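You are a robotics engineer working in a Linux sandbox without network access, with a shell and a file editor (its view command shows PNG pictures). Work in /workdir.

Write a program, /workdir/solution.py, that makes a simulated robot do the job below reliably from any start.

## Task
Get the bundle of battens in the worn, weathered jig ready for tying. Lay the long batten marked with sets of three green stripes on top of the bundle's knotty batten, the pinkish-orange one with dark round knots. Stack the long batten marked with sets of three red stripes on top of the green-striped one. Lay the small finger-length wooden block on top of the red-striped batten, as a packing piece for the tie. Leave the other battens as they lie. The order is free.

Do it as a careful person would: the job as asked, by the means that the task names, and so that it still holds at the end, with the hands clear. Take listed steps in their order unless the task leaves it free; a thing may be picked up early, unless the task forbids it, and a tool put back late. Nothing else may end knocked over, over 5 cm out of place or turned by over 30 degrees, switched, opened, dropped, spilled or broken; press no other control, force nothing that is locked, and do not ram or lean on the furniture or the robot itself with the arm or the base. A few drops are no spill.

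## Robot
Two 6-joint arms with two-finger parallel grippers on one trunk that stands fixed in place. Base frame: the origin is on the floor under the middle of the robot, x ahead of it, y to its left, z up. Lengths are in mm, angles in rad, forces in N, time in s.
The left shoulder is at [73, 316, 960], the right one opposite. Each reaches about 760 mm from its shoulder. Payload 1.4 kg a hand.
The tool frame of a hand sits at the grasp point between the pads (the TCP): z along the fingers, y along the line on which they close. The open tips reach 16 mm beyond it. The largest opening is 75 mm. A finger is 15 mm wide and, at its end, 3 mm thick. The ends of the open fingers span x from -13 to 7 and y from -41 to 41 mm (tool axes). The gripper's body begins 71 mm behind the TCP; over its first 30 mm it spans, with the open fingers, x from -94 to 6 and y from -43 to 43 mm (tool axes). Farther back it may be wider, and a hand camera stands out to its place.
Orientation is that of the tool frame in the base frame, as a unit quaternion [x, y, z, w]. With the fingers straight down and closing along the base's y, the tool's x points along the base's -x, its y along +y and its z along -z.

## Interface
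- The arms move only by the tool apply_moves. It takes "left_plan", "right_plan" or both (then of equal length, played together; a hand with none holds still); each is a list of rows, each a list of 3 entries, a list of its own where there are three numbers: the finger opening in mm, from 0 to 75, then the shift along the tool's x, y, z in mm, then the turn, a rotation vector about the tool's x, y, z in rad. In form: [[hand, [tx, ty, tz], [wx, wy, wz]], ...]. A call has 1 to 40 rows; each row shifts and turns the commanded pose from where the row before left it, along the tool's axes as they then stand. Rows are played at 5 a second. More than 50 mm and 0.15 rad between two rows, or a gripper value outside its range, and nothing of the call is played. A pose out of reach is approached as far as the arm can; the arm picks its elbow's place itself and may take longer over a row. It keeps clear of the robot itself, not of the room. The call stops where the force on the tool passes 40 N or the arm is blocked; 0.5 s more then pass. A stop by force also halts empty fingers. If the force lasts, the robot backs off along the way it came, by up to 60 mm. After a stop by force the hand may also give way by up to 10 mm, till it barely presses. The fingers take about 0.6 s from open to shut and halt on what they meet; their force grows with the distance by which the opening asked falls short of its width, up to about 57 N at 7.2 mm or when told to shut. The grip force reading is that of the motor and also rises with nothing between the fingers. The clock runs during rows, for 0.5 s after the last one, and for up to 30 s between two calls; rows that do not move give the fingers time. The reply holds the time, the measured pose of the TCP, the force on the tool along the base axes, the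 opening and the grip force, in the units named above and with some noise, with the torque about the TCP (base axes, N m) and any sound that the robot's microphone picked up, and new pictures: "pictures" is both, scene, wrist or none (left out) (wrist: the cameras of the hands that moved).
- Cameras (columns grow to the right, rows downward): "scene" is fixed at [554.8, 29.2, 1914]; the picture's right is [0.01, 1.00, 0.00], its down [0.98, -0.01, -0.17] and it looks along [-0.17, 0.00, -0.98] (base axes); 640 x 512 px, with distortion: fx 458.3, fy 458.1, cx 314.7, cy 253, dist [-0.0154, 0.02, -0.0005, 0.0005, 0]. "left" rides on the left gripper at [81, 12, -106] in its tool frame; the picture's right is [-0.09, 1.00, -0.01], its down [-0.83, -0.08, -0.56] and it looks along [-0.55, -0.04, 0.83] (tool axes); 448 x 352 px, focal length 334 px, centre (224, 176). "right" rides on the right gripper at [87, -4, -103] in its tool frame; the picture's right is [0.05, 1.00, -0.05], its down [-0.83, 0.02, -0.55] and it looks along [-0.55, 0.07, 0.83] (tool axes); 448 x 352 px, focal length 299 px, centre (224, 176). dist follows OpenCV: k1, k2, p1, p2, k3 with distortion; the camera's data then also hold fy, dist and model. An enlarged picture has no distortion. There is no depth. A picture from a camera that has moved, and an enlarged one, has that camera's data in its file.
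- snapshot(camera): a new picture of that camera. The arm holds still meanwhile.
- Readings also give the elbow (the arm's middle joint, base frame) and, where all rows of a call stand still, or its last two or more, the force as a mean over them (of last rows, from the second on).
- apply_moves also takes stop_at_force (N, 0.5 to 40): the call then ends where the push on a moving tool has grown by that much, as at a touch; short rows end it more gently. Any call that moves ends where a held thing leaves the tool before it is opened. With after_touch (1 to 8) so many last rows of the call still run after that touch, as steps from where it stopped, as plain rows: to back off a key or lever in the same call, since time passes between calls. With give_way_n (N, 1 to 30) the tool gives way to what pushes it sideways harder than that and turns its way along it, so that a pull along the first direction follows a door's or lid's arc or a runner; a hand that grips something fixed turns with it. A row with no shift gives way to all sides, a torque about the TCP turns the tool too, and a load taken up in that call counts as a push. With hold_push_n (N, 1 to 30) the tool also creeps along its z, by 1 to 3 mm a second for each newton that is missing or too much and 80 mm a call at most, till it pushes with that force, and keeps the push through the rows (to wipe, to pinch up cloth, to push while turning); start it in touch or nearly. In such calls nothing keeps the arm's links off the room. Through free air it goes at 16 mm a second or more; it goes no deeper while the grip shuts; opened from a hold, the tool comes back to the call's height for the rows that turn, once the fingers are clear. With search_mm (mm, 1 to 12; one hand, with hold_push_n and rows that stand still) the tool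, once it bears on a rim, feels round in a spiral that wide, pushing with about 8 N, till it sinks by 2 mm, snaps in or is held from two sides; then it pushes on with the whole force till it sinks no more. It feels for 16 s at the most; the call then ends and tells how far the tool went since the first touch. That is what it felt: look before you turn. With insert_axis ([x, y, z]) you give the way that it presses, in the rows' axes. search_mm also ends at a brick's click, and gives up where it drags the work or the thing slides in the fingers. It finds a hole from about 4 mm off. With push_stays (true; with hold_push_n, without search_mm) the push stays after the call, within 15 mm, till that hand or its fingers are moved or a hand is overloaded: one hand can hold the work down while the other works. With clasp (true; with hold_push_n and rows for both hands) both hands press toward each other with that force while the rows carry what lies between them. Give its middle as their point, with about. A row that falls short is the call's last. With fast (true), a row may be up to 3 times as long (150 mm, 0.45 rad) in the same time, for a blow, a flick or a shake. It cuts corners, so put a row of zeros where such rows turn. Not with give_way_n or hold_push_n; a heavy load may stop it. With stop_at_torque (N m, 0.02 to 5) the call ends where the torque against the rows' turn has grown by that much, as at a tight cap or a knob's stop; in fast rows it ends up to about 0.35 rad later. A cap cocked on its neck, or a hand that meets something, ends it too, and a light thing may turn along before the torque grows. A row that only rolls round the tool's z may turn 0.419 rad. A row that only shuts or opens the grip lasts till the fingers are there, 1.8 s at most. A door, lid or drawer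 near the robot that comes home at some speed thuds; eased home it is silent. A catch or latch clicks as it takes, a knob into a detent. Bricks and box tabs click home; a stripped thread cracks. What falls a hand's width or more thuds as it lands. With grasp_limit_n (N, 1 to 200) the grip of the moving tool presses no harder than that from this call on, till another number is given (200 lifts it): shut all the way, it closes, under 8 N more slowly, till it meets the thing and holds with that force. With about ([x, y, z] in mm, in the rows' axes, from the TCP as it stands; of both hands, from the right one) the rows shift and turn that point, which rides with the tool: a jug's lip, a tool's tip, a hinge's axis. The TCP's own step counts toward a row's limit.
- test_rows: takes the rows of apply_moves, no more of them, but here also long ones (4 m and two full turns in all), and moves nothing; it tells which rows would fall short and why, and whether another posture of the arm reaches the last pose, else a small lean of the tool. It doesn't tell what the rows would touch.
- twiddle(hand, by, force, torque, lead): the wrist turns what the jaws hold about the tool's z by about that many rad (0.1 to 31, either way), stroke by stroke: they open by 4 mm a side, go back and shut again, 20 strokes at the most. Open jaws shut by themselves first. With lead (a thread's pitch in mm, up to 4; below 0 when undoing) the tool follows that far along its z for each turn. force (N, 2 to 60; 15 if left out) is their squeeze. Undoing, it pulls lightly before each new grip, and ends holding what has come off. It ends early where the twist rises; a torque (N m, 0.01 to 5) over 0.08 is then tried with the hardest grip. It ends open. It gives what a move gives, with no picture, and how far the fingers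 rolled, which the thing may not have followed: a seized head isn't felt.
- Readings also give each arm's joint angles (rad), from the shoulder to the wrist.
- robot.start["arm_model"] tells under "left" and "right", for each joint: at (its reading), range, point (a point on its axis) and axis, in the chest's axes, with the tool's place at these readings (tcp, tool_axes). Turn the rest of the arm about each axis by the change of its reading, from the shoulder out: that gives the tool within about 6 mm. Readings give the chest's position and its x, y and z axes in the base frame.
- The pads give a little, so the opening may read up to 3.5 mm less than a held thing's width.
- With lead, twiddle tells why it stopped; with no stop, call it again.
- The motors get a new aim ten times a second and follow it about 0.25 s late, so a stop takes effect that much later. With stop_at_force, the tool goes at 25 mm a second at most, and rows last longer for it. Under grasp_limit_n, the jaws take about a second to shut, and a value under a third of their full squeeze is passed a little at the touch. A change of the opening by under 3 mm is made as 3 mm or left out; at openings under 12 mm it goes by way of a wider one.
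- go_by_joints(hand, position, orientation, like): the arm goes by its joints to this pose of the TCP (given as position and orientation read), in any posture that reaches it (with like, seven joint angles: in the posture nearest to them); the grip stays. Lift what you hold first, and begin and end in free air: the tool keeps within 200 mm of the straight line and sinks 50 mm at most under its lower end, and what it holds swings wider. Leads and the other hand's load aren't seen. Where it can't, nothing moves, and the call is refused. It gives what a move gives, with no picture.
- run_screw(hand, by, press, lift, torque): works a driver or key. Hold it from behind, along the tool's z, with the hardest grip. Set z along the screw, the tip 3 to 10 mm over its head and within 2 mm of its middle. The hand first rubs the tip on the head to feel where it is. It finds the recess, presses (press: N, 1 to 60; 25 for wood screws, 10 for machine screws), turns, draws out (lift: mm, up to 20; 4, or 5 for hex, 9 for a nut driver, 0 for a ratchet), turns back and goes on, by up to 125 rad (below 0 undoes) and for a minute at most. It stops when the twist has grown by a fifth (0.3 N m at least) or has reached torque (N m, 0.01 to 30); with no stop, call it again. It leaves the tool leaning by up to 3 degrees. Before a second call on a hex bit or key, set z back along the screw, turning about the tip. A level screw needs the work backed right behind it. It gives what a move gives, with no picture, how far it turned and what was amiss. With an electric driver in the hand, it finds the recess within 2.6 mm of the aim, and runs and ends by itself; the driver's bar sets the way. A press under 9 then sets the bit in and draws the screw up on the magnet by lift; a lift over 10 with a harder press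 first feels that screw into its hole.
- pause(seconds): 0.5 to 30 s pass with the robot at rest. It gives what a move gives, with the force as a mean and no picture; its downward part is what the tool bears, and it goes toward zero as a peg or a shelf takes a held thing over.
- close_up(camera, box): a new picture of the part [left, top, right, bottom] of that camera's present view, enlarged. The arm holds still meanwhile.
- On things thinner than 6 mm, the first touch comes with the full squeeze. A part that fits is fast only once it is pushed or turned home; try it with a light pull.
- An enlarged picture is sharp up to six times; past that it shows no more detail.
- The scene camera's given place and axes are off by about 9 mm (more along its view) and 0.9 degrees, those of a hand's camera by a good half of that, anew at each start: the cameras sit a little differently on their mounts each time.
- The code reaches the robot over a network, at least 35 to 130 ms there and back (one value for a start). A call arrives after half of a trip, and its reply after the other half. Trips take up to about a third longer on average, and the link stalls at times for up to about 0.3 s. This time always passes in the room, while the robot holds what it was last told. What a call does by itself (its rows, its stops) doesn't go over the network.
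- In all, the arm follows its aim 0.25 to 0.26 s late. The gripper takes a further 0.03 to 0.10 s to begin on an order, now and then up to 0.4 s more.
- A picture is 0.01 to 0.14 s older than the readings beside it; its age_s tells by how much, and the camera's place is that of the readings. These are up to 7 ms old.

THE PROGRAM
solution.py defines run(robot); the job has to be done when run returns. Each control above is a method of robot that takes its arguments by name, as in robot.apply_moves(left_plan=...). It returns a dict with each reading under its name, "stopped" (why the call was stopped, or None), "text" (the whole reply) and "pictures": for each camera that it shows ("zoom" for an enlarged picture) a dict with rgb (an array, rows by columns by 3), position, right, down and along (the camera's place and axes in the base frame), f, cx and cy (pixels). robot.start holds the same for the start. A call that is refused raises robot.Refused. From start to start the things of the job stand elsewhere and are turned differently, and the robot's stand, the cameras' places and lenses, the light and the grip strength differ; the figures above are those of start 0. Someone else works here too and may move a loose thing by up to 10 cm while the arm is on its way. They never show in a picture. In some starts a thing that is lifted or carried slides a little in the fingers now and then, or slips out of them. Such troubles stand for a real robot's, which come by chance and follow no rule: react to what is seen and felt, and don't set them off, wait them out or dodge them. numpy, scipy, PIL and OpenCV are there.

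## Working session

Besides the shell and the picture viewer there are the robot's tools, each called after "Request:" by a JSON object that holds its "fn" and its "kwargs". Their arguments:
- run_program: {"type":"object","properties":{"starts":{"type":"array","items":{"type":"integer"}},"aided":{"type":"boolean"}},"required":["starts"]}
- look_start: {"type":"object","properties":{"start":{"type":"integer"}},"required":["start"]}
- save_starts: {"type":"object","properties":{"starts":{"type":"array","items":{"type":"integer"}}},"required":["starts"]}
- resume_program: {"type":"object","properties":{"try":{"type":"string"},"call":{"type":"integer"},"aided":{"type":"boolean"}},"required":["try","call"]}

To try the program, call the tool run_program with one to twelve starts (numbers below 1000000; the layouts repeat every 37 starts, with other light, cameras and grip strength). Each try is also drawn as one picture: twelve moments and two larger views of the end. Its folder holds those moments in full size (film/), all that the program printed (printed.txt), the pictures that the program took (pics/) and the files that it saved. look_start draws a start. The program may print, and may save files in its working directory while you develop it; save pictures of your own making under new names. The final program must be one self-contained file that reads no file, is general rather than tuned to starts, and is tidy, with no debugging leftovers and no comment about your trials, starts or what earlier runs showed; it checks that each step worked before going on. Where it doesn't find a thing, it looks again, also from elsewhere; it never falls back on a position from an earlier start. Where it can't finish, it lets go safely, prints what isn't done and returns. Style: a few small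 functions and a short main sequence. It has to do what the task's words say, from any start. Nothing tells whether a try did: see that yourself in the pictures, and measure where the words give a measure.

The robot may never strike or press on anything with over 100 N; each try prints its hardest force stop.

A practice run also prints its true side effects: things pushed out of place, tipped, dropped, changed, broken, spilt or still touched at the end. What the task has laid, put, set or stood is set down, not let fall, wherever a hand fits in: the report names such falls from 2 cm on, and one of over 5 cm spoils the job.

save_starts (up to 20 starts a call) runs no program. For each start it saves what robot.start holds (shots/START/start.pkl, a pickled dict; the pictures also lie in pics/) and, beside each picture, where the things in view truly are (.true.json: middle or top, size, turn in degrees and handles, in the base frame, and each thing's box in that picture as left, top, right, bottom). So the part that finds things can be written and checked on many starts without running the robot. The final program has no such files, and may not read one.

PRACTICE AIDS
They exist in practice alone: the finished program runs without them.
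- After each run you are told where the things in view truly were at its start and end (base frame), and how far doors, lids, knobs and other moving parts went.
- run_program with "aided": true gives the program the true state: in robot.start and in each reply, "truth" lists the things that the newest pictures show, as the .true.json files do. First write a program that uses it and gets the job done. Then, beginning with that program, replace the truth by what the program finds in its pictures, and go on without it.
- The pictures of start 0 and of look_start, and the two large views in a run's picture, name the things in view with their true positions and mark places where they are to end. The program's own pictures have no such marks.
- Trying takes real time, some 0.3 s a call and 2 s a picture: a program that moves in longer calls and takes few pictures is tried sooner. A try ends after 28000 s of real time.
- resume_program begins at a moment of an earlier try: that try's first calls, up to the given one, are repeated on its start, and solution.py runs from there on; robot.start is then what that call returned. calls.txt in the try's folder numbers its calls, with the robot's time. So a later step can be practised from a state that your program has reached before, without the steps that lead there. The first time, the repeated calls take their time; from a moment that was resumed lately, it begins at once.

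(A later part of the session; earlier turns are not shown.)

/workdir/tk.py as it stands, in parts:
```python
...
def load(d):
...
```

```bash
cd /workdir && python - <<'E'
from PIL import Image
import glob
d='runs/066_start433/'
o=Image.new('RGB',(1600,720))
o.paste(Image.open(d+'pics/000_scene.png').convert('RGB').resize((900,720),Image.LANCZOS),(0,0))
o.paste(Image.open(d+'pics/000_right.png').convert('RGB').resize((350,275)),(900,0))
o.paste(Image.open(d+'pics/000_left.png').convert('RGB').resize((350,275)),(1250,0))
o.paste(Image.open(sorted(glob.glob(d+'film/*'))[-1]).convert('RGB'),(900,300))
o.save('pics/o.png')
E
cat runs/066_start433/pics/000_right.json; echo; cat runs/066_start433/pics/000_left.json; head -20 runs/066_start433/calls.txt
```

```text
{"position": [149.9, -345.9, 925.8], "right": [-0.1118, 0.9401, -0.3223], "down": [-0.0878, 0.3137, 0.9455], "along": [0.9898, 0.134, 0.0474], "f": 314.5, "cx": 224.0, "cy": 176.0, "age_s": 0.109}
{"position": [121.8, 343.5, 909.1], "right": [0.3478, 0.8928, 0.2862], "down": [0.1446, -0.3526, 0.9245], "along": [0.9264, -0.2802, -0.2518], "f": 270.1, "cx": 224.0, "cy": 176.0, "age_s": 0.103}1 0.9 s apply_moves
2 1.6 s apply_moves
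3 2.4 s apply_moves
4 3.4 s apply_moves
5 4.5 s apply_moves
6 5.3 s apply_moves
7 6.3 s apply_moves
8 7.0 s apply_moves
9 8.0 s apply_moves
10 8.8 s apply_moves
11 9.5 s apply_moves
12 10.3 s apply_moves
13 11.0 s apply_moves
14 11.8 s apply_moves
15 12.6 s apply_moves
16 13.5 s apply_moves
17 14.3 s apply_moves
```

View /workdir/pics/o.png

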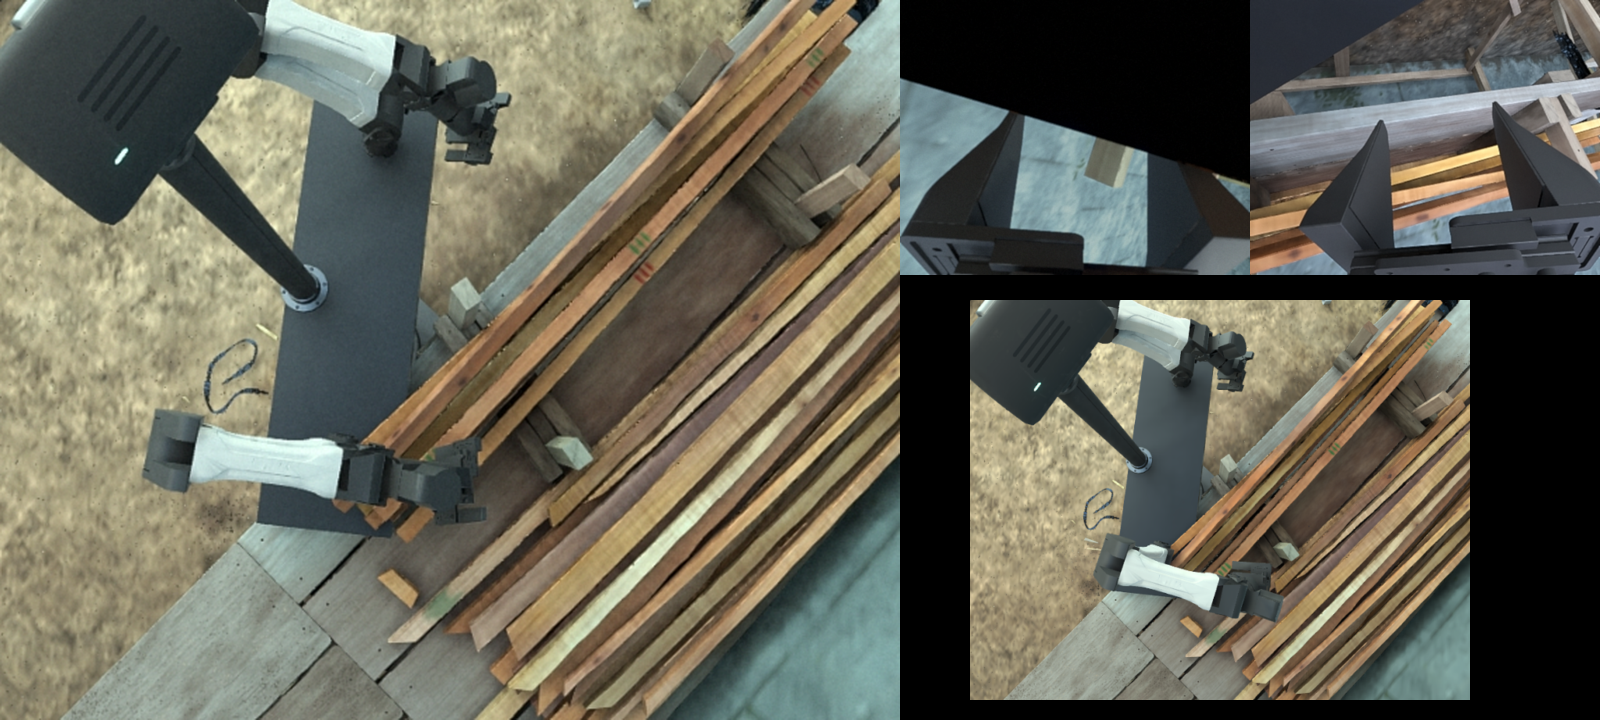

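Request:
{"fn": "save_starts", "kwargs": {"starts": [433]}}

```text
shots/433: start.pkl, pics/000_scene.true.json, pics/000_right.true.json, pics/000_left.true.json
```

```bash
cd /workdir && python - <<'E'
import glob,json,re,numpy as np,pickle
seen={}
for f in sorted(glob.glob('runs/*_start*/pics/000_[lr]*.json')+glob.glob('shots/*/pics/000_[lr]*t.json')):
    if 'true' in f: continue
    m=re.search(r'start(\d+)|shots/(\d+)',f); s=int(m.group(1) or m.group(2))
    seen.setdefault((s,'left' in f),json.load(open(f)))
rows=sorted(((round(j['along'][2],2),k,np.round(j['position']).tolist()) for k,j in seen.items()),reverse=True)
print(len(rows)//2); [print(r) for r in rows[:10]]
st=pickle.load(open('shots/433/start.pkl','rb'))
for k in st:
    if k.endswith(('position','orientation','angles')): print(k,st[k])
E
```

```text
268
(0.05, (433, False), [150.0, -346.0, 926.0])
(-0.25, (433, True), [122.0, 344.0, 909.0])
(-0.73, (396, False), [318.0, -304.0, 986.0])
(-0.73, (368, False), [227.0, -312.0, 985.0])
(-0.73, (331, False), [229.0, -310.0, 985.0])
(-0.73, (328, False), [315.0, -307.0, 987.0])
(-0.73, (326, False), [312.0, -303.0, 990.0])
(-0.73, (304, False), [322.0, -311.0, 984.0])
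(-0.73, (151, True), [190.0, 192.0, 1116.0])
(-0.73, (104, False), [224.0, -312.0, 988.0])
left_position [242.6, 313.1, 875.5]
left_orientation [0.128, 0.932, 0.049, 0.335]
left_joint angles [0.0, -0.902, 0.0, 2.857, 0.497, 1.578, -0.276]
right_position [282.5, -324.3, 925.6]
right_orientation [-0.096, 0.892, -0.09, 0.432]
right_joint angles [-0.002, -0.934, 0.0, 2.791, 0.374, 1.648, -0.255]
chest position [-0.5, -0.5, 960.1]
```

Request:
{"fn": "run_program", "kwargs": {"starts": [399,400,402,403,404,406,407,408,409,410]}}

```text
start 399: the program ran to its end; ended at 325 s after 216 calls; force stops 0; side effects: none; picture: runs/068_start399/film.png
truly, at the start (base frame, mm): green-marked batten middle [503.0, 357.0, 889.0], turned -92.0 degrees; knotty batten middle [434.0, 347.0, 867.0], turned -93.0 degrees; red-marked batten middle [563.0, 346.0, 845.0], turned -92.0 degrees; short batten end middle [504.0, -332.0, 785.0], turned -129.0 degrees; wooden batten middle [434.0, 351.0, 845.0], turned -93.0 degrees; wooden batten middle [467.0, 349.0, 867.0], turned -93.0 degrees; wooden batten middle [467.0, 346.0, 845.0], turned -93.0 degrees; wooden batten middle [500.0, 359.0, 867.0], turned -93.0 degrees; wooden batten middle [500.0, 340.0, 845.0], turned -93.0 degrees
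truly, at the end (base frame, mm): green-marked batten middle [435.0, 361.0, 889.0], turned -93.0 degrees; knotty batten middle [434.0, 347.0, 867.0], turned -93.0 degrees; red-marked batten middle [434.0, 360.0, 911.0], turned -93.0 degrees; short batten end middle [436.0, 359.0, 933.0], turned -90.0 degrees; wooden batten middle [434.0, 351.0, 845.0], turned -93.0 degrees; wooden batten middle [467.0, 349.0, 867.0], turned -93.0 degrees; wooden batten middle [467.0, 346.0, 845.0], turned -93.0 degrees; wooden batten middle [500.0, 359.0, 867.0], turned -93.0 degrees; wooden batten middle [500.0, 340.0, 845.0], turned -93.0 degrees

start 400: the program ran to its end; ended at 313 s after 214 calls; force stops 0; side effects: none; picture: runs/068_start400/film.png
truly, at the start (base frame, mm): green-marked batten middle [484.0, 408.0, 877.0], turned -90.0 degrees; knotty batten middle [415.0, 395.0, 855.0], turned -90.0 degrees; red-marked batten middle [544.0, 399.0, 833.0], turned -90.0 degrees; short batten end middle [421.0, -376.0, 773.0], turned -154.0 degrees; wooden batten middle [415.0, 399.0, 833.0], turned -90.0 degrees; wooden batten middle [448.0, 398.0, 855.0], turned -90.0 degrees; wooden batten middle [448.0, 395.0, 833.0], turned -90.0 degrees; wooden batten middle [481.0, 409.0, 855.0], turned -90.0 degrees; wooden batten middle [481.0, 391.0, 833.0], turned -90.0 degrees
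truly, at the end (base frame, mm): green-marked batten middle [418.0, 411.0, 877.0], turned -91.0 degrees; knotty batten middle [415.0, 395.0, 855.0], turned -90.0 degrees; red-marked batten middle [416.0, 408.0, 899.0], turned -91.0 degrees; short batten end middle [417.0, 407.0, 921.0], turned 87.0 degrees; wooden batten middle [415.0, 399.0, 833.0], turned -90.0 degrees; wooden batten middle [448.0, 398.0, 855.0], turned -90.0 degrees; wooden batten middle [448.0, 395.0, 833.0], turned -90.0 degrees; wooden batten middle [481.0, 409.0, 855.0], turned -90.0 degrees; wooden batten middle [481.0, 391.0, 833.0], turned -90.0 degrees

start 402: the program ran to its end; ended at 308 s after 210 calls; force stops 0; side effects: none; picture: runs/068_start402/film.png
truly, at the start (base frame, mm): green-marked batten middle [418.0, 493.0, 891.0], turned -84.0 degrees; knotty batten middle [352.0, 473.0, 869.0], turned -85.0 degrees; red-marked batten middle [479.0, 491.0, 847.0], turned -84.0 degrees; short batten end middle [494.0, -320.0, 787.0], turned -60.0 degrees; wooden batten middle [351.0, 477.0, 847.0], turned -85.0 degrees; wooden batten middle [384.0, 480.0, 869.0], turned -85.0 degrees; wooden batten middle [384.0, 477.0, 847.0], turned -85.0 degrees; wooden batten middle [415.0, 494.0, 869.0], turned -85.0 degrees; wooden batten middle [417.0, 476.0, 847.0], turned -85.0 degrees
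truly, at the end (base frame, mm): green-marked batten middle [353.0, 490.0, 891.0], turned -85.0 degrees; knotty batten middle [352.0, 473.0, 869.0], turned -85.0 degrees; red-marked batten middle [353.0, 489.0, 913.0], turned -85.0 degrees; short batten end middle [355.0, 486.0, 935.0], turned -84.0 degrees; wooden batten middle [351.0, 477.0, 847.0], turned -85.0 degrees; wooden batten middle [384.0, 480.0, 869.0], turned -85.0 degrees; wooden batten middle [384.0, 477.0, 847.0], turned -85.0 degrees; wooden batten middle [415.0, 494.0, 869.0], turned -85.0 degrees; wooden batten middle [417.0, 476.0, 847.0], turned -85.0 degrees

start 403: the program ran to its end; ended at 360 s after 228 calls; force stops 0; side effects: none; picture: runs/068_start403/film.png
truly, at the start (base frame, mm): green-marked batten middle [507.0, 407.0, 892.0], turned -89.0 degrees; knotty batten middle [439.0, 393.0, 870.0], turned -89.0 degrees; red-marked batten middle [608.0, 403.0, 848.0], turned -87.0 degrees; short batten end middle [491.0, -417.0, 788.0], turned 121.0 degrees; wooden batten middle [439.0, 397.0, 848.0], turned -89.0 degrees; wooden batten middle [472.0, 397.0, 870.0], turned -89.0 degrees; wooden batten middle [472.0, 393.0, 848.0], turned -89.0 degrees; wooden batten middle [505.0, 409.0, 870.0], turned -89.0 degrees; wooden batten middle [505.0, 390.0, 848.0], turned -89.0 degrees
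truly, at the end (base frame, mm): green-marked batten middle [439.0, 406.0, 892.0], turned -89.0 degrees; knotty batten middle [439.0, 393.0, 870.0], turned -89.0 degrees; red-marked batten middle [438.0, 402.0, 914.0], turned -90.0 degrees; short batten end middle [438.0, 399.0, 936.0], turned 88.0 degrees; wooden batten middle [439.0, 397.0, 848.0], turned -89.0 degrees; wooden batten middle [472.0, 397.0, 870.0], turned -89.0 degrees; wooden batten middle [505.0, 409.0, 870.0], turned -89.0 degrees; wooden batten middle [505.0, 390.0, 848.0], turned -89.0 degrees

start 404: the program ran to its end; ended at 369 s after 238 calls; force stops 0; side effects: none; picture: runs/068_start404/film.png
truly, at the start (base frame, mm): green-marked batten middle [514.0, 419.0, 890.0], turned -88.0 degrees; knotty batten middle [446.0, 404.0, 868.0], turned -89.0 degrees; red-marked batten middle [607.0, 386.0, 846.0], turned -87.0 degrees; short batten end middle [445.0, -292.0, 786.0], turned -167.0 degrees; wooden batten middle [446.0, 408.0, 846.0], turned -89.0 degrees; wooden batten middle [479.0, 409.0, 868.0], turned -89.0 degrees; wooden batten middle [479.0, 405.0, 846.0], turned -89.0 degrees; wooden batten middle [511.0, 421.0, 868.0], turned -89.0 degrees; wooden batten middle [512.0, 402.0, 846.0], turned -89.0 degrees
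truly, at the end (base frame, mm): green-marked batten middle [447.0, 422.0, 890.0], turned -89.0 degrees; knotty batten middle [446.0, 404.0, 868.0], turned -89.0 degrees; red-marked batten middle [446.0, 418.0, 912.0], turned -89.0 degrees; short batten end middle [448.0, 412.0, 934.0], turned 93.0 degrees; wooden batten middle [446.0, 408.0, 846.0], turned -89.0 degrees; wooden batten middle [479.0, 409.0, 868.0], turned -89.0 degrees; wooden batten middle [479.0, 405.0, 846.0], turned -89.0 degrees; wooden batten middle [511.0, 421.0, 868.0], turned -89.0 degrees; wooden batten middle [512.0, 402.0, 846.0], turned -89.0 degrees

start 406: the program ran to its end; ended at 339 s after 221 calls; force stops 0; side effects: none; picture: runs/068_start406/film.png
truly, at the start (base frame, mm): green-marked batten middle [490.0, 465.0, 876.0], turned -88.0 degrees; knotty batten middle [421.0, 450.0, 854.0], turned -89.0 degrees; red-marked batten middle [550.0, 458.0, 832.0], turned -88.0 degrees; short batten end middle [413.0, -242.0, 772.0], turned 48.0 degrees; wooden batten middle [421.0, 454.0, 832.0], turned -89.0 degrees; wooden batten middle [454.0, 455.0, 854.0], turned -89.0 degrees; wooden batten middle [487.0, 467.0, 854.0], turned -89.0 degrees; wooden batten middle [487.0, 448.0, 832.0], turned -89.0 degrees
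truly, at the end (base frame, mm): green-marked batten middle [423.0, 464.0, 876.0], turned -89.0 degrees; knotty batten middle [421.0, 450.0, 854.0], turned -89.0 degrees; red-marked batten middle [422.0, 463.0, 898.0], turned -89.0 degrees; short batten end middle [422.0, 456.0, 920.0], turned -89.0 degrees; wooden batten middle [421.0, 454.0, 832.0], turned -89.0 degrees; wooden batten middle [454.0, 455.0, 854.0], turned -89.0 degrees; wooden batten middle [454.0, 451.0, 832.0], turned -89.0 degrees; wooden batten middle [486.0, 467.0, 854.0], turned -89.0 degrees; wooden batten middle [487.0, 448.0, 832.0], turned -89.0 degrees

start 407: the program ran to its end; ended at 332 s after 220 calls; force stops 0; side effects: none; picture: runs/068_start407/film.png
truly, at the start (base frame, mm): green-marked batten middle [553.0, 357.0, 888.0], turned -96.0 degrees; knotty batten middle [484.0, 351.0, 866.0], turned -97.0 degrees; red-marked batten middle [612.0, 342.0, 844.0], turned -96.0 degrees; short batten end middle [561.0, -351.0, 784.0], turned 26.0 degrees; wooden batten middle [484.0, 355.0, 844.0], turned -97.0 degrees; wooden batten middle [517.0, 351.0, 866.0], turned -97.0 degrees; wooden batten middle [516.0, 348.0, 844.0], turned -97.0 degrees; wooden batten middle [551.0, 359.0, 866.0], turned -97.0 degrees; wooden batten middle [549.0, 340.0, 844.0], turned -97.0 degrees
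truly, at the end (base frame, mm): green-marked batten middle [486.0, 364.0, 888.0], turned -97.0 degrees; knotty batten middle [484.0, 351.0, 866.0], turned -97.0 degrees; red-marked batten middle [485.0, 363.0, 910.0], turned -97.0 degrees; short batten end middle [487.0, 369.0, 932.0], turned -98.0 degrees; wooden batten middle [484.0, 355.0, 844.0], turned -97.0 degrees; wooden batten middle [517.0, 351.0, 866.0], turned -97.0 degrees; wooden batten middle [516.0, 348.0, 844.0], turned -97.0 degrees; wooden batten middle [550.0, 359.0, 866.0], turned -97.0 degrees

start 408: the program ran to its end; ended at 340 s after 227 calls; force stops 0; side effects: none; picture: runs/068_start408/film.png
truly, at the start (base frame, mm): green-marked batten middle [417.0, 445.0, 883.0], turned -84.0 degrees; knotty batten middle [350.0, 426.0, 861.0], turned -85.0 degrees; red-marked batten middle [477.0, 442.0, 839.0], turned -84.0 degrees; short batten end middle [563.0, -429.0, 779.0], turned 34.0 degrees; wooden batten middle [349.0, 430.0, 839.0], turned -85.0 degrees; wooden batten middle [382.0, 432.0, 861.0], turned -85.0 degrees; wooden batten middle [382.0, 429.0, 839.0], turned -85.0 degrees; wooden batten middle [414.0, 446.0, 861.0], turned -85.0 degrees; wooden batten middle [415.0, 428.0, 839.0], turned -85.0 degrees
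truly, at the end (base frame, mm): green-marked batten middle [350.0, 438.0, 883.0], turned -85.0 degrees; knotty batten middle [350.0, 426.0, 861.0], turned -85.0 degrees; red-marked batten middle [347.0, 437.0, 905.0], turned -85.0 degrees; short batten end middle [346.0, 439.0, 927.0], turned -85.0 degrees; wooden batten middle [349.0, 430.0, 839.0], turned -85.0 degrees; wooden batten middle [382.0, 432.0, 861.0], turned -85.0 degrees; wooden batten middle [382.0, 429.0, 839.0], turned -85.0 degrees; wooden batten middle [413.0, 446.0, 861.0], turned -85.0 degrees; wooden batten middle [415.0, 428.0, 839.0], turned -85.0 degrees

start 409: the program ran to its end; ended at 355 s after 223 calls; force stops 0; side effects: none; picture: runs/068_start409/film.png
truly, at the start (base frame, mm): green-marked batten middle [540.0, 398.0, 886.0], turned -91.0 degrees; knotty batten middle [471.0, 386.0, 864.0], turned -92.0 degrees; red-marked batten middle [600.0, 388.0, 842.0], turned -91.0 degrees; short batten end middle [546.0, -314.0, 782.0], turned 98.0 degrees; wooden batten middle [471.0, 390.0, 842.0], turned -92.0 degrees; wooden batten middle [504.0, 389.0, 864.0], turned -92.0 degrees; wooden batten middle [504.0, 386.0, 842.0], turned -92.0 degrees; wooden batten middle [537.0, 400.0, 864.0], turned -92.0 degrees; wooden batten middle [537.0, 381.0, 842.0], turned -92.0 degrees
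truly, at the end (base frame, mm): green-marked batten middle [471.0, 399.0, 886.0], turned -91.0 degrees; knotty batten middle [471.0, 386.0, 864.0], turned -92.0 degrees; red-marked batten middle [471.0, 398.0, 908.0], turned -91.0 degrees; short batten end middle [472.0, 400.0, 930.0], turned 86.0 degrees; wooden batten middle [471.0, 390.0, 842.0], turned -92.0 degrees; wooden batten middle [504.0, 389.0, 864.0], turned -92.0 degrees; wooden batten middle [504.0, 386.0, 842.0], turned -92.0 degrees; wooden batten middle [536.0, 399.0, 864.0], turned -92.0 degrees; wooden batten middle [537.0, 381.0, 842.0], turned -92.0 degrees

start 410: the program ran to its end; ended at 326 s after 209 calls; force stops 0; side effects: none; picture: runs/068_start410/film.png
truly, at the start (base frame, mm): green-marked batten middle [516.0, 354.0, 888.0], turned -93.0 degrees; knotty batten middle [447.0, 344.0, 866.0], turned -93.0 degrees; red-marked batten middle [585.0, 359.0, 844.0], turned -94.0 degrees; short batten end middle [491.0, -576.0, 784.0], turned -101.0 degrees; wooden batten middle [447.0, 348.0, 844.0], turned -93.0 degrees; wooden batten middle [480.0, 346.0, 866.0], turned -93.0 degrees; wooden batten middle [513.0, 355.0, 866.0], turned -93.0 degrees; wooden batten middle [512.0, 337.0, 844.0], turned -93.0 degrees
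truly, at the end (base frame, mm): green-marked batten middle [450.0, 358.0, 888.0], turned -94.0 degrees; knotty batten middle [447.0, 344.0, 866.0], turned -93.0 degrees; red-marked batten middle [449.0, 356.0, 910.0], turned -94.0 degrees; short batten end middle [447.0, 351.0, 932.0], turned -95.0 degrees; wooden batten middle [447.0, 348.0, 844.0], turned -93.0 degrees; wooden batten middle [480.0, 346.0, 866.0], turned -93.0 degrees; wooden batten middle [480.0, 342.0, 844.0], turned -93.0 degrees; wooden batten middle [513.0, 355.0, 866.0], turned -93.0 degrees; wooden batten middle [512.0, 337.0, 844.0], turned -93.0 degrees
```

```bash
cd /workdir && grep -c . runs/06[68]_start*/printed.txt | grep -v ':0' ; cmp solution.py runs/068_start410/solution.py && echo same && python - <<'E'
from PIL import Image
import glob
o=Image.new('RGB',(1750,560))
for i,d in enumerate(sorted(glob.glob('runs/068_start*'))):
    im=Image.open(sorted(glob.glob(d+'/film/*'))[-1]).convert('RGB').crop((70,0,570,400)).resize((350,280),Image.LANCZOS)
    o.paste(im,(350*(i%5),280*(i//5)))
o.save('pics/o.png')
E
```

```text
runs/066_start433/printed.txt:13
same
```

View /workdir/pics/o.png

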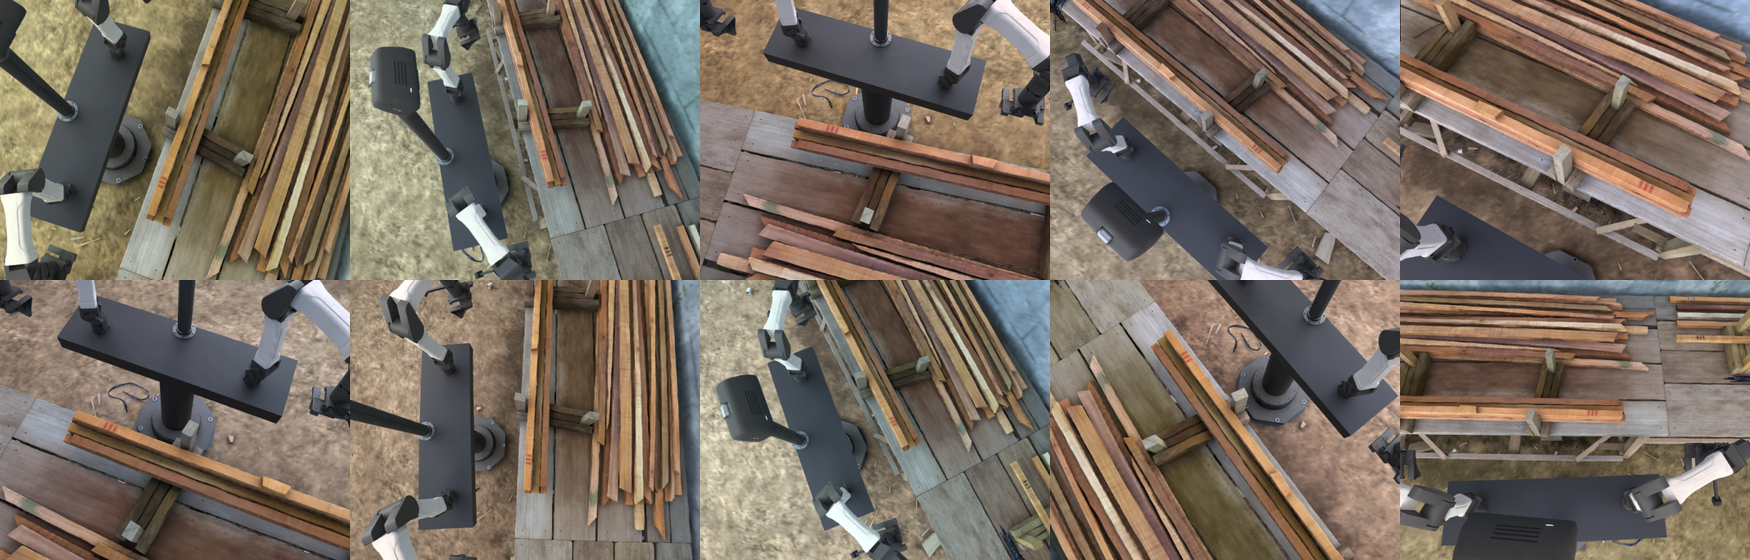

